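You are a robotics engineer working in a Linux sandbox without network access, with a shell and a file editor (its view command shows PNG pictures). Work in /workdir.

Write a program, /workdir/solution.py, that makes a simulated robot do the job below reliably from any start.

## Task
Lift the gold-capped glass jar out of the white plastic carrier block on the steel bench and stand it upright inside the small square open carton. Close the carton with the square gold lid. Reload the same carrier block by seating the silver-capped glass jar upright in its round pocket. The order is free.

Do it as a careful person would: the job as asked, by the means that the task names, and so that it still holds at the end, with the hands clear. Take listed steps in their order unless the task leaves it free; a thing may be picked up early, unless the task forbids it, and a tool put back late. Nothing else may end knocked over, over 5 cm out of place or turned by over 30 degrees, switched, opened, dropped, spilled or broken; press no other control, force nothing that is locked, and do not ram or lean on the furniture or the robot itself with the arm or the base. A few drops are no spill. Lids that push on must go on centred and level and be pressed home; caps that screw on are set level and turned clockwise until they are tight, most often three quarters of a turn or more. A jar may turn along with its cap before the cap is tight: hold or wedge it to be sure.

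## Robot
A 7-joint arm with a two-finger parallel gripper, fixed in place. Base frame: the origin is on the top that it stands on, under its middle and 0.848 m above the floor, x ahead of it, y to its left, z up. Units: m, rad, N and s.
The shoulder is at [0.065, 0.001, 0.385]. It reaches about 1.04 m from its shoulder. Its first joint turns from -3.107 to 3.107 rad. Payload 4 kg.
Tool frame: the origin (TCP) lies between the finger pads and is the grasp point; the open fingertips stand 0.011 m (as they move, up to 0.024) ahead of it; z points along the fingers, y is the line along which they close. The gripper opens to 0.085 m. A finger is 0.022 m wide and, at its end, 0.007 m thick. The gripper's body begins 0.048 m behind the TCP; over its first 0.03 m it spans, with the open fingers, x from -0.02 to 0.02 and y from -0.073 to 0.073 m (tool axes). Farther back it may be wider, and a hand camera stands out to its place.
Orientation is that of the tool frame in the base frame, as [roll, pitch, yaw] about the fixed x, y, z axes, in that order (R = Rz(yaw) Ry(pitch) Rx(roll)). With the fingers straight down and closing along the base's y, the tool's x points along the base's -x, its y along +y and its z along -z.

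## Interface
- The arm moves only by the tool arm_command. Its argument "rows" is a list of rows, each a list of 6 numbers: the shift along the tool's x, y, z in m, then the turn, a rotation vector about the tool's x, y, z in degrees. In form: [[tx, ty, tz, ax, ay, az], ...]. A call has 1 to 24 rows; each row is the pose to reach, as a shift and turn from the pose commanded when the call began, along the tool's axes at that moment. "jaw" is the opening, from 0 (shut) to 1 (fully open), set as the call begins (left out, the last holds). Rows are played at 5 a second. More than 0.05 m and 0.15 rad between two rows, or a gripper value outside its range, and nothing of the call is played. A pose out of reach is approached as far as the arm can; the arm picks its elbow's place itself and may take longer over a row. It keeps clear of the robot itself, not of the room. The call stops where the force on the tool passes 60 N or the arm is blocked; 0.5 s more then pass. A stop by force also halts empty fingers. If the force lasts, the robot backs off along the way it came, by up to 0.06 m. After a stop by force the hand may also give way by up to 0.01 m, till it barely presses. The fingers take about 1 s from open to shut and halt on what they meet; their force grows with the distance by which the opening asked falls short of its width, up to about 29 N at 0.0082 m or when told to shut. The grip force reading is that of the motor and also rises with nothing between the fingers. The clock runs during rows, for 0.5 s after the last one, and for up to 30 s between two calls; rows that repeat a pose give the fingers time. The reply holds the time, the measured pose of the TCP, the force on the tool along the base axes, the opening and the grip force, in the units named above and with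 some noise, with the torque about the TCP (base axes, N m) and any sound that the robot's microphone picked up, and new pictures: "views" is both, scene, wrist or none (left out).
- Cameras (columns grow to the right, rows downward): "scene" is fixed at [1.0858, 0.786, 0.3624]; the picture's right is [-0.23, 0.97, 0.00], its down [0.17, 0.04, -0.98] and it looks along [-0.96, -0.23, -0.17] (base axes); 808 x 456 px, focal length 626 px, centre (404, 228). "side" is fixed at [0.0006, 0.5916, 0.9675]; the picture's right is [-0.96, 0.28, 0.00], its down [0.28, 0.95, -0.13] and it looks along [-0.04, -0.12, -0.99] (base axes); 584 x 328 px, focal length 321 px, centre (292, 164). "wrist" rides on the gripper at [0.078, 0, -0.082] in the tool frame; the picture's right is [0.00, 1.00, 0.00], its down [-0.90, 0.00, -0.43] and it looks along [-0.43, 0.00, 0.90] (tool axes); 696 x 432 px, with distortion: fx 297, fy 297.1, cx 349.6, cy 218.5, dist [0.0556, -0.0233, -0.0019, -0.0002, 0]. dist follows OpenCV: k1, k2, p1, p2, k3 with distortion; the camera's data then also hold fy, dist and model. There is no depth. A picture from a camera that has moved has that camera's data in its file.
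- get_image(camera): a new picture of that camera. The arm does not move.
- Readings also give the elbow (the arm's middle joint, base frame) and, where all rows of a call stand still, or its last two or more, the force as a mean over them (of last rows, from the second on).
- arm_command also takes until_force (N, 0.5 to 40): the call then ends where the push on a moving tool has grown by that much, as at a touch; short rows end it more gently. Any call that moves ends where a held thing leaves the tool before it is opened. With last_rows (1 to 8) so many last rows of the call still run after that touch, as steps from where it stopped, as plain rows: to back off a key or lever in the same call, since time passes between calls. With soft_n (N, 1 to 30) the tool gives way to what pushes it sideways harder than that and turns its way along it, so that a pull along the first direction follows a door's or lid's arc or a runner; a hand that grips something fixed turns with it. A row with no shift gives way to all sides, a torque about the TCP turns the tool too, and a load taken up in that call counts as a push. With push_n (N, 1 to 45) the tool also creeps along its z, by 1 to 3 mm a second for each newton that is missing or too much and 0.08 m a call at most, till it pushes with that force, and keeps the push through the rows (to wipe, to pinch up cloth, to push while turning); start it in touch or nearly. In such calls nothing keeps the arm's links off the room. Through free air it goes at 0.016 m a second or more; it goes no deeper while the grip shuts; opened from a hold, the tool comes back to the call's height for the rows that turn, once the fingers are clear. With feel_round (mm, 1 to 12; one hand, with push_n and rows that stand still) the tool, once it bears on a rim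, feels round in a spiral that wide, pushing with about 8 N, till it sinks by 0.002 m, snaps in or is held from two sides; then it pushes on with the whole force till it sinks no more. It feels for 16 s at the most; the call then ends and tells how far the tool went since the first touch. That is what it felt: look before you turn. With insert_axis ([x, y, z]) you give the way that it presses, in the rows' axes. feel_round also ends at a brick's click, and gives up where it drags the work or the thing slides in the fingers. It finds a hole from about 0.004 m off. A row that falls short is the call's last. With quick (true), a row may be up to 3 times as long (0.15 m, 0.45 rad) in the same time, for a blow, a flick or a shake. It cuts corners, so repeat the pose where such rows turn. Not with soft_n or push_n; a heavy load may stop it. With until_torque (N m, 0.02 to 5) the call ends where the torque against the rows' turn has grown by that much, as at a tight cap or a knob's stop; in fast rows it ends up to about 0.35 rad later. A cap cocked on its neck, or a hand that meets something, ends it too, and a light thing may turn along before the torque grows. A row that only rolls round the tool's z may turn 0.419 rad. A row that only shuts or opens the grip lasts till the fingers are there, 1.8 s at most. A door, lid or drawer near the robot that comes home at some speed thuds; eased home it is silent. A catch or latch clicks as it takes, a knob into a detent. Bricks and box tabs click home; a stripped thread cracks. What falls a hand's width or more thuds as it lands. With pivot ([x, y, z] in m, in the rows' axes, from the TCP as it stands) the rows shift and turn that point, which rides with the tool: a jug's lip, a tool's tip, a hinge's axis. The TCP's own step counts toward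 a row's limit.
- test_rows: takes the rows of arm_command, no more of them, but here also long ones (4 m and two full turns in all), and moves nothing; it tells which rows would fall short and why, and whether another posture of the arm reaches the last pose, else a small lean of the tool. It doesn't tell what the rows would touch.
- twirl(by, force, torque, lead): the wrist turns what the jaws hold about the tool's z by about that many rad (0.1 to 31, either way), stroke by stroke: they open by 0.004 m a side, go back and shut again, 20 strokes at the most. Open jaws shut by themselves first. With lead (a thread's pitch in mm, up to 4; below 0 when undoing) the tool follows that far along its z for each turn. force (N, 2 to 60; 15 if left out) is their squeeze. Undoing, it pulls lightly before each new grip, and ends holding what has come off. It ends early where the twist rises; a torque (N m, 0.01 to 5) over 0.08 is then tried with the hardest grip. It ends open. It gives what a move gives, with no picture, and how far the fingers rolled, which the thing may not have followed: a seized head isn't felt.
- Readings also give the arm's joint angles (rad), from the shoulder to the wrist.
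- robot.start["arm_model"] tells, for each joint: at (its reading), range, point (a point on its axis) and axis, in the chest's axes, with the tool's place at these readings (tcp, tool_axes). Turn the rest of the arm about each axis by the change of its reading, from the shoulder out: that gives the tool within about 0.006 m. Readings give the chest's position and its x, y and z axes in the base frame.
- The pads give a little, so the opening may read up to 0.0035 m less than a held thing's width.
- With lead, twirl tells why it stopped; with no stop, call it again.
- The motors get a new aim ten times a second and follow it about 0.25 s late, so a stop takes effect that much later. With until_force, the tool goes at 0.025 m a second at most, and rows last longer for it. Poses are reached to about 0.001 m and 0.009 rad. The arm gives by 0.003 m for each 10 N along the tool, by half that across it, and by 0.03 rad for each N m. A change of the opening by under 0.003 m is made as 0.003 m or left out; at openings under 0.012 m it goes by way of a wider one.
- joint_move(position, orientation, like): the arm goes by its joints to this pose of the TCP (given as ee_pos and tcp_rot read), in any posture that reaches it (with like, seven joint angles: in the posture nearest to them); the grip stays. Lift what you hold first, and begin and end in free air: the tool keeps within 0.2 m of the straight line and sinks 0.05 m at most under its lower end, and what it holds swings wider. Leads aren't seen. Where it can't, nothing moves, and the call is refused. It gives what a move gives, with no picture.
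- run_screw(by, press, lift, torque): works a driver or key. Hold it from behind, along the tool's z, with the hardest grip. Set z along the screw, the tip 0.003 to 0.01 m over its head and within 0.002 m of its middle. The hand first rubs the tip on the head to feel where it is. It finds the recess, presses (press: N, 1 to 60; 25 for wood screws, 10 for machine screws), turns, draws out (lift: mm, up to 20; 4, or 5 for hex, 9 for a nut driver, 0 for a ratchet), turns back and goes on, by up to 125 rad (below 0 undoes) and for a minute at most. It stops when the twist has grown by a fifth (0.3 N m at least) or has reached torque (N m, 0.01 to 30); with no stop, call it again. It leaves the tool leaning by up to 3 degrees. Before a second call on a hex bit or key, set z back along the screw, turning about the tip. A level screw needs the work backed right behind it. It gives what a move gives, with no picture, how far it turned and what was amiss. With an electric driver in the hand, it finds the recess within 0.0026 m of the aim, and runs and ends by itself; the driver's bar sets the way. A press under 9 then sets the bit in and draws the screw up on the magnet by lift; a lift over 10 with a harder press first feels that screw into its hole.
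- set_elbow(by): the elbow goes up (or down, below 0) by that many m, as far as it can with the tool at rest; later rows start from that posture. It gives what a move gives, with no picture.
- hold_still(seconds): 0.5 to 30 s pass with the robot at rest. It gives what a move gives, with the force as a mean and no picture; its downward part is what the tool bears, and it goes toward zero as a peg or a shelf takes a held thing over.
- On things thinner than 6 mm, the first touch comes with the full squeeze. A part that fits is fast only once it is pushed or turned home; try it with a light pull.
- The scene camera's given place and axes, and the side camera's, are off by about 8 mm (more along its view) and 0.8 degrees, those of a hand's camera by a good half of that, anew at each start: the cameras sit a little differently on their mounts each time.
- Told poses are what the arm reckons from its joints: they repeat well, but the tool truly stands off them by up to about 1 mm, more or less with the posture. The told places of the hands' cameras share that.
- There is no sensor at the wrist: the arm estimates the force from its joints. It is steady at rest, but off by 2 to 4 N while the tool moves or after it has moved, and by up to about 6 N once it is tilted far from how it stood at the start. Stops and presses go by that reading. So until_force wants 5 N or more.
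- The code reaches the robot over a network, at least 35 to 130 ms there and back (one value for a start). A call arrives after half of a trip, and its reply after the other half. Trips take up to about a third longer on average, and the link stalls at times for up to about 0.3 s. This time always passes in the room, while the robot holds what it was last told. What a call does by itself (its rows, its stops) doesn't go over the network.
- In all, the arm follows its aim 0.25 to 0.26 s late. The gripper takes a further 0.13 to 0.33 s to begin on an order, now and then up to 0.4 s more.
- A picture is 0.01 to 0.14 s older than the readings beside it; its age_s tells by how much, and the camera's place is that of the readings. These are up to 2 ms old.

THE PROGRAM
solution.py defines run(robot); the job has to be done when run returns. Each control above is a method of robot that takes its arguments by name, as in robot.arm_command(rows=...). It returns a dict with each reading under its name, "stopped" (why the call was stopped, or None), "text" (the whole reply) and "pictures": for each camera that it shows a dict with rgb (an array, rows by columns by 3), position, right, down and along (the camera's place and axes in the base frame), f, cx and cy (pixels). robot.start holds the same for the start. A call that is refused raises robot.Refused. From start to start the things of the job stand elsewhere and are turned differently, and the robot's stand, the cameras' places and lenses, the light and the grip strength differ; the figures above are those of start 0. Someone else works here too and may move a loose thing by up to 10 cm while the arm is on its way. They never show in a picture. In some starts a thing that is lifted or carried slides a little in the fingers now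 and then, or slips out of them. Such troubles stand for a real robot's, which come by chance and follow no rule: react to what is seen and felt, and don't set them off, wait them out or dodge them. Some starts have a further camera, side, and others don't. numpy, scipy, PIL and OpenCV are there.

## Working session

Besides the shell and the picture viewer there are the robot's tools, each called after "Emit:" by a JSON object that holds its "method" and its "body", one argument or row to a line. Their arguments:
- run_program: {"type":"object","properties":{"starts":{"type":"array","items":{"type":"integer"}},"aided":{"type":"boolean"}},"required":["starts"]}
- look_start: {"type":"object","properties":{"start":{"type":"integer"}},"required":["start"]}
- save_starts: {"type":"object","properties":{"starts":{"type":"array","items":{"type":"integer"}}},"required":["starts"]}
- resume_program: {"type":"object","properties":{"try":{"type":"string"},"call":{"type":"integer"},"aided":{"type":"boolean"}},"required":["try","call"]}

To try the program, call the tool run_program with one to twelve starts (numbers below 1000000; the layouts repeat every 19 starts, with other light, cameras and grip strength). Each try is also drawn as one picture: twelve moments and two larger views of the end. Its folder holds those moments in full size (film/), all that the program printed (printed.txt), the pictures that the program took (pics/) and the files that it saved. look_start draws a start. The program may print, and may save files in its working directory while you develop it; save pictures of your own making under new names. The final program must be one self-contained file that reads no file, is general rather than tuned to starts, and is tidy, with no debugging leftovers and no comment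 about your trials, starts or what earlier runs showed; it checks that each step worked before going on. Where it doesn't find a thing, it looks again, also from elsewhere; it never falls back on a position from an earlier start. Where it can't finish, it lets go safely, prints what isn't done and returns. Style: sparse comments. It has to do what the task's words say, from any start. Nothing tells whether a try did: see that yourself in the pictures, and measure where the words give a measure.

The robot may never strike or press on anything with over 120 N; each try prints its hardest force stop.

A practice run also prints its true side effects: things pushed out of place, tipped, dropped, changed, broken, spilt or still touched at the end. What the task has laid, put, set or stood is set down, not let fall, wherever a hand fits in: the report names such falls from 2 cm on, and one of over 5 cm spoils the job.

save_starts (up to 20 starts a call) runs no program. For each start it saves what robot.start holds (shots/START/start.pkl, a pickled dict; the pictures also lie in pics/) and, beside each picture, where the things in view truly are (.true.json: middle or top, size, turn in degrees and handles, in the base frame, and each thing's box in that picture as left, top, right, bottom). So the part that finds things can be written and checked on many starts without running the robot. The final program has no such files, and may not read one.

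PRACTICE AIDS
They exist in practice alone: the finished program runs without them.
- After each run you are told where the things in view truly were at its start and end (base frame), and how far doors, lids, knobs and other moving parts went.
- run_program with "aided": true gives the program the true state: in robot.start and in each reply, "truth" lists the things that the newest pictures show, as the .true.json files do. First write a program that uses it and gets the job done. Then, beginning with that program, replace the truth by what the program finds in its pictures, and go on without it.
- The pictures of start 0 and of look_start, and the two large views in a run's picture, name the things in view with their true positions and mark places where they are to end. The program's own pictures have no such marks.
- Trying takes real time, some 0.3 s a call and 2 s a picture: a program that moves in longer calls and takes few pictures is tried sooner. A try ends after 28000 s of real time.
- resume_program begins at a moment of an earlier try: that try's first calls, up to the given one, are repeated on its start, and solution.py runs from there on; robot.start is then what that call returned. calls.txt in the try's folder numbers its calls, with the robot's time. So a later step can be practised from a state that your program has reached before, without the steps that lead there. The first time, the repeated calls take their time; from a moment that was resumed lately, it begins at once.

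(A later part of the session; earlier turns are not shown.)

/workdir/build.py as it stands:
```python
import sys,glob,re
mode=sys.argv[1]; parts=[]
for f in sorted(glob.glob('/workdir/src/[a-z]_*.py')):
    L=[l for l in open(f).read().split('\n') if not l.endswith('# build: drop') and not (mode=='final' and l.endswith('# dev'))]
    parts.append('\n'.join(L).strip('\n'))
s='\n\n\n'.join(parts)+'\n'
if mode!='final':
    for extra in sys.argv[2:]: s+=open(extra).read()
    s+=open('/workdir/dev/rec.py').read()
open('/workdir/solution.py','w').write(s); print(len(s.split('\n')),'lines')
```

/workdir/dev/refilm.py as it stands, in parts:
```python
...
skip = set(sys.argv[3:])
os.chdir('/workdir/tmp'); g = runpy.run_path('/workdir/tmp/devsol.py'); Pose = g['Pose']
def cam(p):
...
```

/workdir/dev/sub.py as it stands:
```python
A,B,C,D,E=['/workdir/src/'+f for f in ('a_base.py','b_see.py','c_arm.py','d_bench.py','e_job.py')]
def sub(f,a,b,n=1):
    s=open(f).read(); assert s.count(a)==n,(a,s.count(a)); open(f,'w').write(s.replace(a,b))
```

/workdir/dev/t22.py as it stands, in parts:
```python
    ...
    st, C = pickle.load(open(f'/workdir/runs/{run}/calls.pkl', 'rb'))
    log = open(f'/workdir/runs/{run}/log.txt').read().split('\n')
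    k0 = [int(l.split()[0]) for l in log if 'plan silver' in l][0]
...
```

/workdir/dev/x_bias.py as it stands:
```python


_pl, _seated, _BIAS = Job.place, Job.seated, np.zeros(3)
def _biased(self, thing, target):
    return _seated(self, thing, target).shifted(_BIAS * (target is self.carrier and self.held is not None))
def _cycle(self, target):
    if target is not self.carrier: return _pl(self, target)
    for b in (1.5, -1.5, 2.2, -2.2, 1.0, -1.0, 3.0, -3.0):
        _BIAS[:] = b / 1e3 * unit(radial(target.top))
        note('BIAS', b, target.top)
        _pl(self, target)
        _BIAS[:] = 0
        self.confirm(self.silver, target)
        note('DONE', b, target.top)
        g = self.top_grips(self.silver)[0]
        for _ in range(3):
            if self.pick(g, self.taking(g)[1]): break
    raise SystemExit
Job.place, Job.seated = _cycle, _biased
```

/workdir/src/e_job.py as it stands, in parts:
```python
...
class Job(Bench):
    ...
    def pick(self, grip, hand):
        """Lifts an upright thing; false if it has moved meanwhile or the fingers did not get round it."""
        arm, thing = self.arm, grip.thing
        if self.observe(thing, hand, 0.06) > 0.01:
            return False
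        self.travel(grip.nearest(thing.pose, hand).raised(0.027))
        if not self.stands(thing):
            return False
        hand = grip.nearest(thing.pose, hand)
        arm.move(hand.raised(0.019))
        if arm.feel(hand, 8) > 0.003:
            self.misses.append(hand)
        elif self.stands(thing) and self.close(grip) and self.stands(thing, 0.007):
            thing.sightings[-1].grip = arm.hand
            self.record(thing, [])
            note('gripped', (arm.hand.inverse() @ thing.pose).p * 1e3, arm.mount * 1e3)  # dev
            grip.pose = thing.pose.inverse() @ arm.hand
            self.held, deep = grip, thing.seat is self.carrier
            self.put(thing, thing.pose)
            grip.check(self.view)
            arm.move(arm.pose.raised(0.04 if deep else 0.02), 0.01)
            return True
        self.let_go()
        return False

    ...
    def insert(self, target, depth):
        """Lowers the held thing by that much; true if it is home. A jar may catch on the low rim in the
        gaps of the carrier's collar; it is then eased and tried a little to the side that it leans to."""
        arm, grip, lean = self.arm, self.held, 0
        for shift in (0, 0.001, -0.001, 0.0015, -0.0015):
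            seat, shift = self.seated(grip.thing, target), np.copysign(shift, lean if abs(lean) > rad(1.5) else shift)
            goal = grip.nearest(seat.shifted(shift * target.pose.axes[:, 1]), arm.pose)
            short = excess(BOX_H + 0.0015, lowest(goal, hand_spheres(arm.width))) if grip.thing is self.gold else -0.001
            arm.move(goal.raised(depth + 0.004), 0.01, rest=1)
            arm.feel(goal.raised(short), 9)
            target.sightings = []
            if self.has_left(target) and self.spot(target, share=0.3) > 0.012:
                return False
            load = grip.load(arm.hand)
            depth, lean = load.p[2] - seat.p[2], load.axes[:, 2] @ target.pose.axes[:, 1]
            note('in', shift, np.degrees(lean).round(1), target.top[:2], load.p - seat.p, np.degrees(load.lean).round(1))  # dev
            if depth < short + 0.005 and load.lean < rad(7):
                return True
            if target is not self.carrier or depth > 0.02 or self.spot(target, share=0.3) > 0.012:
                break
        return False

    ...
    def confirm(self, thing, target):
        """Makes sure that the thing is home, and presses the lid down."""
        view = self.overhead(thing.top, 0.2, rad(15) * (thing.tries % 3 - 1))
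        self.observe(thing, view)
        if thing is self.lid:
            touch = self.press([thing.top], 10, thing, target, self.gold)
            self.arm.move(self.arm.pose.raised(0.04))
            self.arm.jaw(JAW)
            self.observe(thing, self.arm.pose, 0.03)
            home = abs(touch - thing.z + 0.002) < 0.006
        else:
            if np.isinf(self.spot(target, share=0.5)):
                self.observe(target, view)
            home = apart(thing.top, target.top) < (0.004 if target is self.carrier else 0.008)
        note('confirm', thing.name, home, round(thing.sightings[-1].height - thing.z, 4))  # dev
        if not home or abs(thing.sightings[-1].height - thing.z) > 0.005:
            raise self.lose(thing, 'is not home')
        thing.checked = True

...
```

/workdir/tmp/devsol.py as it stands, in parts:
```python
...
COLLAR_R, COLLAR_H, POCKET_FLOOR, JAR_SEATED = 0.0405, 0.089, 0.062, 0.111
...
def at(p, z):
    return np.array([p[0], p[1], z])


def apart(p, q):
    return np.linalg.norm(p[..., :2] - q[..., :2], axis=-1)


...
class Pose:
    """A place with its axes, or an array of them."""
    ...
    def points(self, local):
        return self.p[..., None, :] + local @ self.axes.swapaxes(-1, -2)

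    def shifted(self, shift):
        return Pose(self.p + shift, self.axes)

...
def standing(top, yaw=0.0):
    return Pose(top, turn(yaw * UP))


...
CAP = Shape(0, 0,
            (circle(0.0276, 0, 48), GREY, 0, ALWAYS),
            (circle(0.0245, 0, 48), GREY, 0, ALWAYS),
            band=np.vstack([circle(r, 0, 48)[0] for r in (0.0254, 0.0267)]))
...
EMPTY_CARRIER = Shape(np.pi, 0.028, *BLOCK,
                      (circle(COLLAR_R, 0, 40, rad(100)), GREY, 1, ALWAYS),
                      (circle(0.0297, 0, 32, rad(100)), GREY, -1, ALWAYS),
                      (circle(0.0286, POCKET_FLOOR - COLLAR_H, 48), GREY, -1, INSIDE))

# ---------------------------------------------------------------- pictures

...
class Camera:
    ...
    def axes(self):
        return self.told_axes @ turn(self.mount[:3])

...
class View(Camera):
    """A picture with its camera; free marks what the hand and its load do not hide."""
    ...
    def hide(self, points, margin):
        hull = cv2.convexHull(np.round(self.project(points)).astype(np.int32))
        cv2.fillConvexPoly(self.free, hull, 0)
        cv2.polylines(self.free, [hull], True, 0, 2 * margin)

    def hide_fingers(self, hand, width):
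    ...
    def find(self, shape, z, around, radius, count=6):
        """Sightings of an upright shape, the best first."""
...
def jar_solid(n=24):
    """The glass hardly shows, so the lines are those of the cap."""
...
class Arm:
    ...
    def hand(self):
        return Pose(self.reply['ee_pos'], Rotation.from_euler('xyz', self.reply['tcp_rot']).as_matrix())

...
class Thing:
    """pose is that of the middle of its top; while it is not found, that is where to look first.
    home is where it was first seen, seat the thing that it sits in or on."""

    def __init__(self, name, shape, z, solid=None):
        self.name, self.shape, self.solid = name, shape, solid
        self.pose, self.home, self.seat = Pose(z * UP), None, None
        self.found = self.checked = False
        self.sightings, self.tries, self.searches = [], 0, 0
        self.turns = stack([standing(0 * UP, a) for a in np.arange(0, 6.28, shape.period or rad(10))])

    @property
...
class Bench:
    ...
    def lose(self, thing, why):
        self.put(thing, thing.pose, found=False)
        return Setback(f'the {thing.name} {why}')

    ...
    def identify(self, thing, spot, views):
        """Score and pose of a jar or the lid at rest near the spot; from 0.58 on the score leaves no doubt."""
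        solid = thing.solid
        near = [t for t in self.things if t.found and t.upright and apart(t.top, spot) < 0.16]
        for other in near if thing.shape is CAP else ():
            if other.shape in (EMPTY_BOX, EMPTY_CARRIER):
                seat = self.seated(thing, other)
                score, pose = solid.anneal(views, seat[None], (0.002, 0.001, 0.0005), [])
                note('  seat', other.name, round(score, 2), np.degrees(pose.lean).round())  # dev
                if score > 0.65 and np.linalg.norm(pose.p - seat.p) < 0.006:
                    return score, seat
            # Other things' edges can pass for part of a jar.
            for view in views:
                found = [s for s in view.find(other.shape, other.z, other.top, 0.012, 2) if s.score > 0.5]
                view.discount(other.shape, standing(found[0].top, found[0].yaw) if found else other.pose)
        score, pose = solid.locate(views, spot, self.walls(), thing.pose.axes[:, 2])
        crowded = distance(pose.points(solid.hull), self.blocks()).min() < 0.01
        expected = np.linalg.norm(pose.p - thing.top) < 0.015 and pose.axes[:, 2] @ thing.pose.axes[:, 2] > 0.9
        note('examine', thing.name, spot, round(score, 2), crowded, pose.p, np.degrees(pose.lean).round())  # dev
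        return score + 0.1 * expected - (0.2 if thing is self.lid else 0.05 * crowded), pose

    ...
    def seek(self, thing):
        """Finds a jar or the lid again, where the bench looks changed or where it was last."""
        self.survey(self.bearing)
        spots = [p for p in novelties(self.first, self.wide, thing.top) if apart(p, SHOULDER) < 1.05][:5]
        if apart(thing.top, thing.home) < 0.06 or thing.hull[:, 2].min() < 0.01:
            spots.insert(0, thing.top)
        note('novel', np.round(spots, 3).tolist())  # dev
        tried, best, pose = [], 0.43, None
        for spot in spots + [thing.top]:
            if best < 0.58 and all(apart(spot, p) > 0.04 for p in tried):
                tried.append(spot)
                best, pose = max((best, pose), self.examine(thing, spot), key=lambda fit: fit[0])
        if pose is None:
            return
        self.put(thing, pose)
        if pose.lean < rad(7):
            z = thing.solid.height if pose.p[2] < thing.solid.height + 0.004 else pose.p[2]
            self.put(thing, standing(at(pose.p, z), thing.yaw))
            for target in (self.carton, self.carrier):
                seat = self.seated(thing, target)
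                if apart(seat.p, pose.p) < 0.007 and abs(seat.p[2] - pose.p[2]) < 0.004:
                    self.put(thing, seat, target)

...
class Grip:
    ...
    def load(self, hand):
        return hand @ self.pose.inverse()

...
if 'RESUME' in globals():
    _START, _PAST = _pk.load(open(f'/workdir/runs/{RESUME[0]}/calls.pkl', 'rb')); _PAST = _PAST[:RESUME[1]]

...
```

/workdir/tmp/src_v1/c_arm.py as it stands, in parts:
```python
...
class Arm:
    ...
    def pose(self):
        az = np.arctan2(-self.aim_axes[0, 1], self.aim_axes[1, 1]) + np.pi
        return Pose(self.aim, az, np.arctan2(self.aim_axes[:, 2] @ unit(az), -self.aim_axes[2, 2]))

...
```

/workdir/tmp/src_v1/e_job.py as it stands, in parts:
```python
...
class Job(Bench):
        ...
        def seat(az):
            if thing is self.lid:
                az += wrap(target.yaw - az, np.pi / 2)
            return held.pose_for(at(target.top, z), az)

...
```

```bash
cd /workdir && grep -h "confirm gold" runs/0[345]*/log.txt | awk '{print $(NF-1), $NF}' | sort | uniq -c | tr '\n' ';'; echo; cat > dev/e50.py <<'E'
import sys, glob, re, pickle, runpy, os, numpy as np
os.chdir('/workdir/tmp'); g = runpy.run_path('/workdir/tmp/devsol.py'); globals().update({k: v for k, v in g.items() if not k.startswith('__')})
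def nums(s): return [float(x) for x in re.findall(r'-?\d+\.\d*(?:e-?\d+)?', s)]
for r in sorted(glob.glob('/workdir/runs/04[678]*')) + glob.glob('/workdir/runs/050_start5004') + sorted(glob.glob('/workdir/runs/054*')):
    L = open(r + '/log.txt').read().split('\n'); st, C = pickle.load(open(r + '/calls.pkl', 'rb'))
    i = [k for k, l in enumerate(L) if 'held silver' in l and k + 1 < len(L) and 'spot carrier' in L[k + 1]][0]
    gr = [l for l in L[:i] if ' gripped ' in l]; mount = np.array(nums(gr[-1])[3:9]) / 1e3; off = np.array(nums(gr[-1])[:3]) / 1e3
    gold = [nums(l)[1:3] for l in L[:i] if 'spot gold' in l][:4]
    kv = int(L[i].split()[0]); ka = int([l for l in L[i:] if ' above ' in l][0].split()[0])
    est = np.array(nums(L[i + 1])[1:3]); out = []
    for k in (kv, ka):
        rep = C[k - 1][2]; hand = Pose(rep['ee_pos'], Rotation.from_euler('xyz', rep['tcp_rot']).as_matrix())
        v = View(rep['pictures']['wrist'], mount); v.hide_fingers(hand, rep['width'])
        v.hide(standing(hand.p + hand.axes @ off).points(jar_solid().hull), 5)
        s = v.find(EMPTY_CARRIER, COLLAR_H, est, 0.012, 2)[0]; out.append(s)
    a = hand.ahead; b = hand.axes[:, 1]
    f = lambda p: '%5.1f %5.1f' % (1e3 * (at(p, 0) - at(out[0].top, 0)) @ a, 1e3 * (at(p, 0) - at(out[0].top, 0)) @ b)
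    after = [nums(l)[1:3] for l in L[i + 2:] if 'spot carrier' in l and ' 1.0,' in l][0]
    print(r[-13:], 'above', f(out[1].top), round(out[1].score, 2), round(out[1].share, 2), round(1e3 * (out[1].height - COLLAR_H), 1), '| gold far', f(gold[0]), 'near', f(gold[-1]), '| after', f(after), mount * 1e3)
E
python3 dev/e50.py
```

```text
      1 True -0.0007;      1 True -0.0008;      1 True -0.0016;      2 True 0.0007;      1 True 0.0009;      1 True 0.001;      1 True 0.0011;      5 True 0.0012;      1 True 0.0013;      1 True 0.0014;      1 True 0.0016;      1 True 0.0017;      1 True 0.0018;      1 True 0.0019;      1 True 0.002;      1 True 0.0022;      4 True 0.0024;      3 True 0.0025;      2 True 0.0026;      5 True 0.0027;      3 True 0.0028;      2 True 0.0029;      6 True 0.003;      8 True 0.0031;      3 True 0.0032;      2 True 0.0033;      3 True 0.0034;      1 True 0.0035;      1 True 0.0037;      1 True 0.0038;
/046_start410 above   0.5  -0.5 0.9 0.59 -1.1 | gold far  -0.0   0.4 near  -0.4  -0.3 | after  -0.2   0.2 [10.1189 -8.4297 -4.9206  3.2583  2.2301  1.455 ]
/046_start411 above  -0.1  -0.3 0.91 0.56 -0.9 | gold far  -0.7   0.0 near  -0.9   0.0 | after   1.3  -0.1 [ 2.2366 -4.9465  0.7947  1.1543  2.4421 -1.0989]
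/046_start412 above   0.1  -0.4 0.9 0.61 -1.2 | gold far   0.0   0.4 near  -0.8   0.3 | after  -0.5  -0.0 [ 2.5724  8.0415  2.8709  4.7437 -1.8322 -1.2664]
/046_start413 above   0.3  -0.4 0.93 0.55 -1.4 | gold far   0.1   0.0 near  -0.2  -0.1 | after  -0.3   0.1 [-4.6884  1.6327 -1.5838  2.1848  5.8693 -7.3143]
/046_start414 above   0.1  -0.5 0.87 0.58 -0.4 | gold far  -0.5   0.9 near  -0.7  -0.3 | after   0.7   0.2 [ 4.695  -2.2753 -6.7046 -0.3235 -1.633   2.9894]
/046_start415 above  -0.0  -0.4 0.84 0.57 -0.7 | gold far   0.3   0.5 near  -0.8   0.7 | after   1.3  -0.1 [-1.841   0.6017  0.6508 -0.7866 -3.285   0.7769]
/046_start416 above  -0.5  -0.5 0.9 0.57 0.4 | gold far   0.1  -0.8 near  -0.2  -0.4 | after   1.4  -0.4 [-0.183   2.0592 -1.3604 -7.1176  1.3675  2.7357]
/047_start417 above  -0.3   0.0 0.9 0.57 0.3 | gold far  -0.9   0.6 near  -1.0   0.8 | after  -0.8  -0.1 [ 2.3474 -4.8596 -8.435  -3.5326  1.4826  4.8777]
/047_start418 above  -0.3  -0.4 0.86 0.58 -0.0 | gold far  -0.3  -0.6 near  -0.9   0.3 | after  -0.2  -0.3 [ 3.0015 -2.5759 -2.6641 -1.4067  0.8101  8.1473]
/047_start419 above   0.4  -0.1 0.88 0.59 -0.8 | gold far   0.0   0.4 near  -0.3   0.5 | after  -0.1   0.0 [ 4.1482  1.6808  3.0853  0.4834 -0.9192 -8.1339]
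/047_start420 above  -0.4  -0.2 0.86 0.58 -0.1 | gold far   0.3   0.5 near  -0.7   0.3 | after   0.2  -0.7 [ 6.5014 11.1134 -8.5178 -3.8852 -0.2806 -7.3107]
/047_start421 above   0.3  -0.5 0.94 0.57 -0.9 | gold far  -0.1   0.6 near  -0.6   0.6 | after   0.8  -0.2 [-3.1362 -2.5886 -1.2308 -2.3482  1.7726 -0.2592]
/047_start422 above  -0.1  -0.5 0.88 0.59 -0.6 | gold far   0.6   1.7 near   0.4   1.4 | after  -0.2  -0.2 [-4.298   1.2697  3.5936  2.31   -0.7416  1.8579]
/048_start423 above  -0.2   0.2 0.92 0.58 0.0 | gold far   0.1   1.7 near  -0.1   0.9 | after   2.1  -0.9 [-0.7628  2.165   6.1095  6.5094  1.6234 -0.8493]
/048_start424 above   0.3  -0.6 0.87 0.55 -0.5 | gold far   0.7   0.3 near   0.1  -0.3 | after   1.7  -0.1 [  0.4804   0.0323 -11.5803   1.4255   4.3105  -4.8097]
/048_start425 above   0.5  -0.5 0.92 0.59 -1.1 | gold far   0.2  -0.3 near  -0.5  -0.8 | after   0.6  -0.3 [-3.5345  7.8834 -2.9737  2.5293 -2.2238  0.2026]
/048_start426 above  -0.2  -0.0 0.77 0.61 0.5 | gold far  -0.7   0.3 near  -1.1   0.6 | after  -0.2  -0.1 [-1.9194  2.6567 -4.8111  0.2852 -4.3433 -1.384 ]
/048_start427 above   0.1  -0.1 0.89 0.58 -0.7 | gold far  -0.3   0.7 near  -0.9   0.3 | after   0.1   0.1 [ 0.652  -3.9605 -2.1105  3.5117 -0.8959  3.7442]
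/048_start428 above  -0.0  -0.1 0.91 0.58 -0.5 | gold far  -0.5   1.1 near  -1.2   1.4 | after  -0.3   0.5 [ -7.5018   2.7443 -17.9213  -4.8475   0.5782   0.1986]
050_start5004 above  -0.7   0.2 0.9 0.59 0.9 | gold far  -1.0   0.2 near  -1.8  -0.0 | after   0.3   0.2 [-4.7231  0.4003 -9.3798  1.7503 -0.7752  1.9537]
/054_start407 above   0.7  -0.6 0.87 0.58 -1.5 | gold far   0.5  -1.0 near   0.1  -0.5 | after  18.7  -2.5 [-3.9765  5.1457 -0.8488  6.973  -1.8927 -2.3706]
/054_start418 above   0.0  -0.6 0.87 0.56 -0.5 | gold far  -0.1  -0.6 near  -0.3   0.1 | after   5.6  -1.0 [ 2.7145 -2.6696 -1.7746 -1.3586  0.9777  8.449 ]
/054_start423 above   0.4  -0.5 0.92 0.55 -0.4 | gold far   0.3   1.1 near  -0.1   0.5 | after   2.3  -0.7 [-0.3075  2.4333  6.8938  6.4244  1.6681 -0.9346]
054_start5004 above  -0.5  -0.5 0.91 0.55 0.8 | gold far  -1.0  -0.7 near  -1.5  -1.1 | after   2.0  -0.6 [-4.5391 -0.1024 -8.3489  1.9744 -0.5347  2.2606]
```

```bash
cd /workdir && grep -E "  seat |spot (silver|carrier)" runs/054_start423/log.txt | sed -n '/^2[0-9][0-9]/p' | cut -c1-140; cd dev && python3 - <<'E'
from sub import *
sub(E, '''        arm, grip, lean = self.arm, self.held, 0
''', '''        arm, grip, way, lean = self.arm, self.held, target.pose.axes[:, 1], 0
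        # Seen aslant by the hand's camera, a held jar seems a little farther back than it is.
        parallax = 0.0009 * arm.pose.ahead * (grip.thing.shape is CAP)
''')
sub(E, "seat.shifted(shift * target.pose.axes[:, 1])", "seat.shifted(shift * way - parallax)")
sub(E, "load.axes[:, 2] @ target.pose.axes[:, 1]", "load.axes[:, 2] @ way")
sub(E, "self.held, deep = grip, thing.seat is self.carrier", "self.held, deep = grip, apart(thing.top, self.carrier.top) < 0.03")
sub(E, '''            raise self.lose(thing, 'is not home')
''', '''            thing.doubted = thing is not self.gold
            raise self.lose(thing, 'is not home')
''')
sub(D, '''home is where it was first seen, seat the thing that it sits in or on."""''', '''home is where it was first seen, seat the thing that it sits in or on.
    A doubted thing has failed its check, and has to be put in anew however well it seems to sit."""''')
sub(D, "self.found = self.checked = False", "self.found = self.checked = self.doubted = False")
sub(D, "                    return score, seat\n", "                    return score, pose if thing.doubted else seat\n")
sub(D, "if apart(seat.p, pose.p) < 0.007 and abs(seat.p[2] - pose.p[2]) < 0.004:", "if apart(seat.p, pose.p) < 0.007 and abs(seat.p[2] - pose.p[2]) < 0.004 and not thing.doubted:")
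E
cd .. && (cat dev/x_bias.py | sed 's/if target is not self.carrier: return _pl/if target is not self.carrier or len(_CALLS) > 140: return _pl/'; echo "RESUME = ('054_start423', 249)") > dev/x_r.py && python3 build.py dev dev/x_r.py
```

```text
243 spot carrier block 0.012 [([0.0216, 0.5021], 0.83, 1.0, 2.1)]
243   seat carrier block 0.73 7.0
249 spot silver-capped jar 0.012 [([0.0212, 0.4964], 0.89, 1.0, 1.2)]
249 spot carrier block 0.012 [([0.0216, 0.502], 0.91, 1.0, 1.7)]
295 spot carrier block 0.012 [([0.0215, 0.5019], 0.86, 1.0, 1.8)]
295   seat carrier block 0.72 7.0
298 spot silver-capped jar 0.012 [([0.0211, 0.4964], 0.88, 1.0, 0.6)]
298 spot carrier block 0.012 [([0.0216, 0.5021], 0.89, 1.0, 1.7)]
1684 lines
```

Emit:
{"method": "resume_program", "body": {
  "try": "054_start423",
  "call": 249,
  "aided": true
}}

```text
start 423: the program ran to its end; ended at 645 s after 161 calls; force stops 0; side effects: none; picture: runs/055_start423/film.png
truly, at the start (base frame, m): gold-capped cream jar middle [0.025, 0.5, 0.083], turned -90.0 degrees; gift box top [-0.018, 0.762, 0.003], turned 155.0 degrees; carton lid middle [0.209, 0.721, 0.008], turned -112.0 degrees; jar carton middle [-0.018, 0.762, 0.027], turned 155.0 degrees; silver-capped cream jar middle [0.21, 0.54, 0.021], turned -90.0 degrees; puck top [0.025, 0.5, 0.062], turned -90.0 degrees; jar cap middle [0.025, 0.5, 0.1], turned -90.0 degrees; jar puck middle [0.025, 0.5, 0.044], turned -90.0 degrees
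truly, at the end (base frame, m): gift box top [-0.018, 0.762, 0.003], turned 155.0 degrees; carton lid middle [-0.018, 0.763, 0.05], turned -115.0 degrees; jar carton middle [-0.018, 0.762, 0.027], turned 155.0 degrees; puck top [0.028, 0.502, 0.062], turned -90.0 degrees; jar cap middle [-0.019, 0.764, 0.042], turned -85.0 degrees; jar cap middle [0.026, 0.497, 0.104], turned -78.0 degrees; jar puck middle [0.028, 0.502, 0.044], turned -90.0 degrees
truly, parts that move: press lever turns from 0 (shut) to 90 (open) degrees: -0 at the start, -0 to -0 on the way, -0 at the end; press ram slides from 0 (shut) to 56 (open) mm: -0 at the start, -0 to -0 on the way, -0 at the end; packing drawer slides from 0 (shut) to 340 (open) mm: 0 at the start, 0 to 0 on the way, 0 at the end; check scale tare button slides from 0 (shut) to 2 (open) mm: -0 at the start, -0 to -0 on the way, -0 at the end; outfeed start button slides from 0 (shut) to 3 (open) mm: -0 at the start, -0 to -0 on the way, -0 at the end; capper button slides from 0 (shut) to 3 (open) mm: -0 at the start, -0 to -0 on the way, -0 at the end; outfeed stop button slides from 0 (shut) to 3 (open) mm: -0 at the start, -0 to -0 on the way, -0 at the end; seals drawer slides from 0 (shut) to 340 (open) mm: 0 at the start, 0 to 0 on the way, 0 at the end
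Not done: the silver-capped jar is not confirmed in its place at the carrier block.
```

```bash
cd /workdir && grep -vE "follow|travel|jaw" runs/055_start423/log.txt | awk '$1>=249 && $1<345' | cut -c1-170 | head -90
```

```text
249 spot silver-capped jar 0.012 [([0.0212, 0.4964], 0.89, 1.0, 1.2)]
249 spot carrier block 0.012 [([0.0216, 0.502], 0.91, 1.0, 1.7)]
249 confirm silver-capped jar False 0.0012
249 SETBACK the silver-capped jar is not home
250   play [0.0109 0.4454 0.2405] [ 31.8579  42.8268 258.5468] [0.6, 0.6, -1.0] 0.0853 0.0 
263 novel [[0.009, 0.492, 0.03]]
271   play [-0.0448  0.4259  0.1968] [-0.3538  0.0869 -0.2544] [0.5, 0.2, 1.2] 0.0853 0.1 
284   play [0.1106 0.4099 0.1586] [-0.7751  0.0526 -0.1116] [-1.3, 3.4, -0.6] 0.0853 0.2 
291   play [0.0152 0.4338 0.2094] [0.5803 0.0779 0.3029] [-0.1, 2.1, 0.2] 0.0853 0.0 
292 spot carrier block 0.012 [([0.0269, 0.5024], 0.78, 1.0, 1.7)]
292   seat carrier block 0.71 7.0
293 plan silver-capped jar 0.48 0.03 [ 0.0042  0.0871 -0.9962]
294   play [0.024  0.4981 0.1755] [-0.0651 -0.6084 -1.0286] [0.3, 0.5, 1.5] 0.0853 0.0 
295 spot silver-capped jar 0.012 [([0.0247, 0.4967], 0.67, 1.0, 1.0)]
296   play [0.0247 0.496  0.1425] [-0.1926 -0.3488 -0.0286] [1.4, 1.9, 2.5] 0.0853 0.0 
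297 spot silver-capped jar 0.012 [([0.0249, 0.4963], 0.6, 1.0, -0.7)]
298 plan silver-capped jar 0.45 0.03 [ 0.0042  0.0871 -0.9962]
299   play [0.0247 0.496  0.1755] [ 0.4074  0.5512 -0.3286] [0.2, 1.2, -0.3] 0.0853 0.1 
300 spot silver-capped jar 0.012 [([0.0252, 0.4967], 0.66, 1.0, 1.0)]
301   play [0.0251 0.4961 0.1425] [-0.1421 -0.1874 -0.1286] [0.9, 2.1, 1.3] 0.0853 0.1 
302 spot silver-capped jar 0.012 [([0.025, 0.4967], 0.61, 1.0, 0.0)]
303 plan silver-capped jar 0.44 0.03 [ 0.0042  0.0871 -0.9962]
304   play [0.0251 0.4961 0.1755] [0.1579 0.3126 0.4714] [0.5, 1.2, 0.7] 0.0853 0.0 
305 spot silver-capped jar 0.012 [([0.0248, 0.4968], 0.67, 1.0, 0.9)]
306   play [0.0248 0.4961 0.1425] [-0.1023 -0.0971 -0.2286] [0.9, 1.0, -0.1] 0.0853 0.1 
307 spot silver-capped jar 0.012 [([0.025, 0.4964], 0.61, 1.0, -0.0)]
308 plan silver-capped jar 0.45 0.03 [ 0.0042  0.0871 -0.9962]
309   play [0.0248 0.4961 0.1755] [-0.4023 -0.1971  0.3714] [0.0, 1.6, 1.0] 0.0853 0.0 
310 spot silver-capped jar 0.012 [([0.0254, 0.4944], 0.68, 1.0, -1.9)]
311   play [0.0254 0.4937 0.1425] [ 0.3455 -0.343   0.0714] [1.3, 1.0, 0.7] 0.0853 0.0 
312 spot silver-capped jar 0.012 [([0.0247, 0.4965], 0.62, 1.0, -0.0)]
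313 plan silver-capped jar 0.41 0.03 [ 0.0042  0.0871 -0.9962]
314   play [0.0254 0.4937 0.1755] [-0.6545  0.257   0.0714] [0.1, 1.2, 1.3] 0.0853 0.0 
315 spot silver-capped jar 0.012 [([0.0248, 0.4959], 0.65, 1.0, -2.0)]
316   play [0.0248 0.4952 0.1425] [ 0.1219 -0.0443 -0.7286] [0.4, 1.7, 1.4] 0.0853 0.1 
317 spot silver-capped jar 0.012 [([0.0248, 0.4957], 0.61, 1.0, -0.8)]
318 plan silver-capped jar 0.44 0.03 [ 0.0193  0.085  -0.9962]
319   play [0.0247 0.4953 0.1755] [-0.0627 -0.0601 -0.0286] [1.2, 0.4, -0.1] 0.0853 0.0 
320 spot silver-capped jar 0.012 [([0.0257, 0.4962], 0.63, 1.0, 0.5)]
321   play [0.0256 0.4954 0.1425] [ 0.6488 -0.3395 -0.1286] [0.6, 0.8, 1.7] 0.0853 0.1 
322 spot silver-capped jar 0.012 [([0.0245, 0.4966], 0.58, 1.0, 0.6)]
323 plan silver-capped jar 0.42 0.03 [ 0.0042  0.0871 -0.9962]
324   play [0.0257 0.4954 0.1755] [ 0.1333 -0.2238 -0.2286] [0.2, 1.9, 1.1] 0.0853 0.0 
325 spot silver-capped jar 0.012 [([0.0249, 0.4955], 0.67, 1.0, -0.5)]
326   play [0.0248 0.4948 0.1425] [-0.2438  0.0974  0.1714] [1.5, -0.1, 1.0] 0.0853 0.1 
327 spot silver-capped jar 0.012 [([0.0249, 0.4953], 0.61, 1.0, -0.1)]
328 plan silver-capped jar 0.43 0.03 [ 0.0193  0.085  -0.9962]
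329   play [0.0247 0.4948 0.1755] [-0.6283  0.3816  0.0714] [0.4, 1.7, 1.1] 0.0853 0.1 
330 spot silver-capped jar 0.012 [([0.024, 0.4952], 0.67, 1.0, 0.1)]
331   play [0.0239 0.4946 0.1425] [ 0.2399 -0.0492  0.1714] [0.3, 0.6, 1.2] 0.0853 0.1 
332 spot silver-capped jar 0.012 [([0.0259, 0.4986], 0.61, 1.0, -1.2)]
333 plan silver-capped jar 0.45 0.03 [ 0.0193  0.085  -0.9962]
334   play [0.0239 0.4946 0.1755] [-0.1601 -0.1492 -0.0286] [0.0, 0.7, 0.8] 0.0853 0.1 
335 spot silver-capped jar 0.012 [([0.0249, 0.4955], 0.66, 1.0, -0.7)]
336   play [0.0248 0.4948 0.1425] [ 0.2238 -0.4422 -0.1286] [0.0, 1.1, 1.1] 0.0853 0.0 
337 spot silver-capped jar 0.012 [([0.0245, 0.4967], 0.58, 1.0, 1.0)]
338 plan silver-capped jar 0.43 0.03 [ 0.0193  0.085  -0.9962]
339   play [0.0248 0.4948 0.1755] [0.3238 0.2578 0.3714] [0.1, 1.5, 0.0] 0.0853 0.0 
340 spot silver-capped jar 0.012 [([0.0252, 0.4958], 0.65, 1.0, -1.2)]
341   play [0.025  0.4951 0.1425] [ 0.1033  0.157  -0.5286] [0.4, 1.8, 1.5] 0.0853 0.1 
342 spot silver-capped jar 0.012 [([0.0249, 0.4967], 0.6, 1.0, 0.0)]
343 plan silver-capped jar 0.43 0.03 [ 0.0193  0.085  -0.9962]
344   play [0.025  0.4951 0.1755] [0.1033 0.057  0.1714] [0.0, 2.1, 0.7] 0.0853 0.1 
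```

```bash
cd /workdir && python3 - <<'E'
import pickle
st,C=pickle.load(open('runs/054_start423/calls.pkl','rb'))
print([i+1 for i,c in enumerate(C) if 'refused' in c[2]][:20])
for k in range(246,256): print(k+1,C[k][0],C[k][2].get('time_s'),C[k][2].get('ee_pos'))
st,C=pickle.load(open('runs/055_start423/calls.pkl','rb'))
for k in range(248,293): print(k+1,C[k][0],C[k][2].get('time_s'),C[k][2].get('ee_pos'),C[k][2].get('force'),C[k][2].get('stopped'),C[k][2].get('refused'))
E
sed -n 243,252p runs/054_start423/calls.txt; grep -E "travel|declined" runs/055_start423/log.txt | awk '$1>=249 && $1<295'
```

```text
[2, 4, 6, 8, 609, 764]
247 joint_move 396.1 [0.0111, 0.4451, 0.2104]
248 arm_command 397.1 [0.0111, 0.4451, 0.2106]
249 arm_command 398.0 [0.0111, 0.4451, 0.2105]
250 arm_command 399.5 [0.0108, 0.445, 0.2407]
251 arm_command 403.0 [0.0103, 0.4474, 0.4701]
252 joint_move 405.1 [0.0314, 0.4713, 0.4668]
253 joint_move 406.4 [0.0452, 0.4947, 0.47]
254 arm_command 407.3 [0.045, 0.4946, 0.4704]
255 joint_move 409.0 [0.0751, 0.4943, 0.456]
256 joint_move 410.6 [0.1054, 0.4956, 0.448]
249 arm_command 398.0 [0.0111, 0.4451, 0.2105] [-0.4, 1.5, -0.1] None None
250 arm_command 433.3 [0.0428, 0.4882, 0.499] [0.6, 0.6, -1.0] None None
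251 joint_move 434.4 [0.0449, 0.4951, 0.4698] [0.6, 0.5, -0.9] None None
252 arm_command 435.3 [0.0452, 0.4951, 0.4702] [0.5, 0.7, -0.4] None None
253 joint_move 437.1 [0.0821, 0.4942, 0.4536] [0.2, 1.0, -0.1] None None
254 joint_move 438.8 [0.1172, 0.4982, 0.4466] [0.0, 1.3, -1.7] None None
255 joint_move 440.5 [0.1552, 0.5045, 0.4459] [-0.1, 0.8, 0.4] None None
256 joint_move 442.2 [0.1969, 0.5129, 0.4545] [-0.7, 2.6, -0.9] None None
257 joint_move 443.9 [0.2454, 0.5229, 0.4703] [-0.7, 1.9, 0.2] None None
258 arm_command 444.8 [0.2452, 0.5228, 0.4702] [-0.7, 2.0, 0.3] None None
259 joint_move 446.4 [0.2228, 0.5556, 0.4663] [1.1, 1.4, -1.3] None None
260 joint_move 448.1 [0.1955, 0.5879, 0.4654] [0.0, 1.1, -0.2] None None
261 joint_move 449.7 [0.1613, 0.6208, 0.4658] [1.2, 2.1, 0.6] None None
262 joint_move 451.1 [0.1204, 0.6521, 0.4697] [-0.7, 1.8, 0.5] None None
263 arm_command 452.1 [0.1204, 0.6518, 0.4699] [-0.4, 1.7, 0.8] None None
264 joint_move 454.2 [-0.0133, 0.6907, 0.4341] [-0.4, 2.9, -0.8] None None
265 joint_move 455.8 [-0.1103, 0.7078, 0.4245] [-1.5, 3.1, 0.2] None None
266 joint_move 457.4 [-0.1593, 0.71, 0.4107] [-1.2, 3.7, -1.9] None None
267 joint_move 458.9 [-0.1671, 0.6943, 0.372] [-1.2, 4.3, -1.6] None None
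268 joint_move 460.6 [-0.1443, 0.6455, 0.3087] [-1.3, 1.6, -0.9] None None
269 joint_move 462.2 [-0.1027, 0.5536, 0.2404] [0.1, 2.1, -1.3] None None
270 joint_move 463.8 [-0.0452, 0.4257, 0.1966] [0.5, 0.2, 1.3] None None
271 arm_command 464.7 [-0.0452, 0.426, 0.1965] [0.5, 0.2, 1.2] None None
272 arm_command 465.7 [-0.0442, 0.4261, 0.1963] [0.2, 1.2, 0.5] None None
273 joint_move 468.1 [0.0023, 0.5051, 0.2163] [0.7, 1.6, -0.4] None None
274 joint_move 469.8 [0.0384, 0.5673, 0.2429] [-0.5, 0.0, -0.9] None None
275 joint_move 471.4 [0.0637, 0.6136, 0.2717] [0.2, -1.1, -0.4] None None
276 joint_move 473.1 [0.0785, 0.6437, 0.2929] [-0.6, 2.6, -1.5] None None
277 joint_move 474.8 [0.0845, 0.6567, 0.3048] [-1.5, 1.9, -2.2] None None
278 joint_move 476.5 [0.0841, 0.6541, 0.3039] [-0.9, 2.9, -1.9] None None
279 joint_move 478.2 [0.0822, 0.6364, 0.289] [-0.8, 3.0, -1.2] None None
280 joint_move 479.9 [0.0815, 0.6021, 0.2626] [-0.4, 2.7, -1.8] None None
281 joint_move 481.6 [0.085, 0.5525, 0.229] [-1.2, 2.9, -1.4] None None
282 joint_move 483.3 [0.0951, 0.4886, 0.1924] [-2.0, 3.6, -1.2] None None
283 joint_move 485.1 [0.1112, 0.4096, 0.1583] [-2.3, 5.1, -0.8] None None
284 arm_command 486.0 [0.1098, 0.41, 0.1585] [-1.3, 3.4, -0.6] None None
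285 arm_command 486.9 [0.1098, 0.4099, 0.1584] [-1.4, 3.4, -0.6] None None
286 joint_move 489.0 [0.135, 0.47, 0.1601] [-1.0, 2.5, -0.1] None None
287 joint_move 490.7 [0.1434, 0.5028, 0.1726] [-1.5, 1.3, -1.1] None None
288 joint_move 492.2 [0.129, 0.5066, 0.1863] [0.1, 2.3, -0.5] None None
289 joint_move 493.9 [0.0862, 0.483, 0.1983] [1.3, 1.0, 0.1] None None
290 joint_move 495.5 [0.0147, 0.4338, 0.2095] [-1.1, 1.4, 1.2] None None
291 arm_command 496.5 [0.0158, 0.4339, 0.2097] [-0.1, 2.1, 0.2] None None
292 arm_command 497.4 [0.0158, 0.4339, 0.2097] [0.0, 2.1, 0.1] None None
293 arm_command 499.2 [0.0158, 0.4339, 0.2097] [0.0, 2.2, 0.1] None None
243 396.1 s joint_move
244 397.1 s arm_command
245 398.0 s arm_command
246 399.5 s arm_command
247 403.0 s arm_command
248 405.1 s joint_move
249 406.4 s joint_move
250 407.3 s arm_command
251 409.0 s joint_move
252 410.6 s joint_move
263 travel False [0. 0.] 0.0
272 travel False [0. 0.] 0.0
285 travel False [0. 0.] 0.0
293 travel True [0. 0.] 0.0
```

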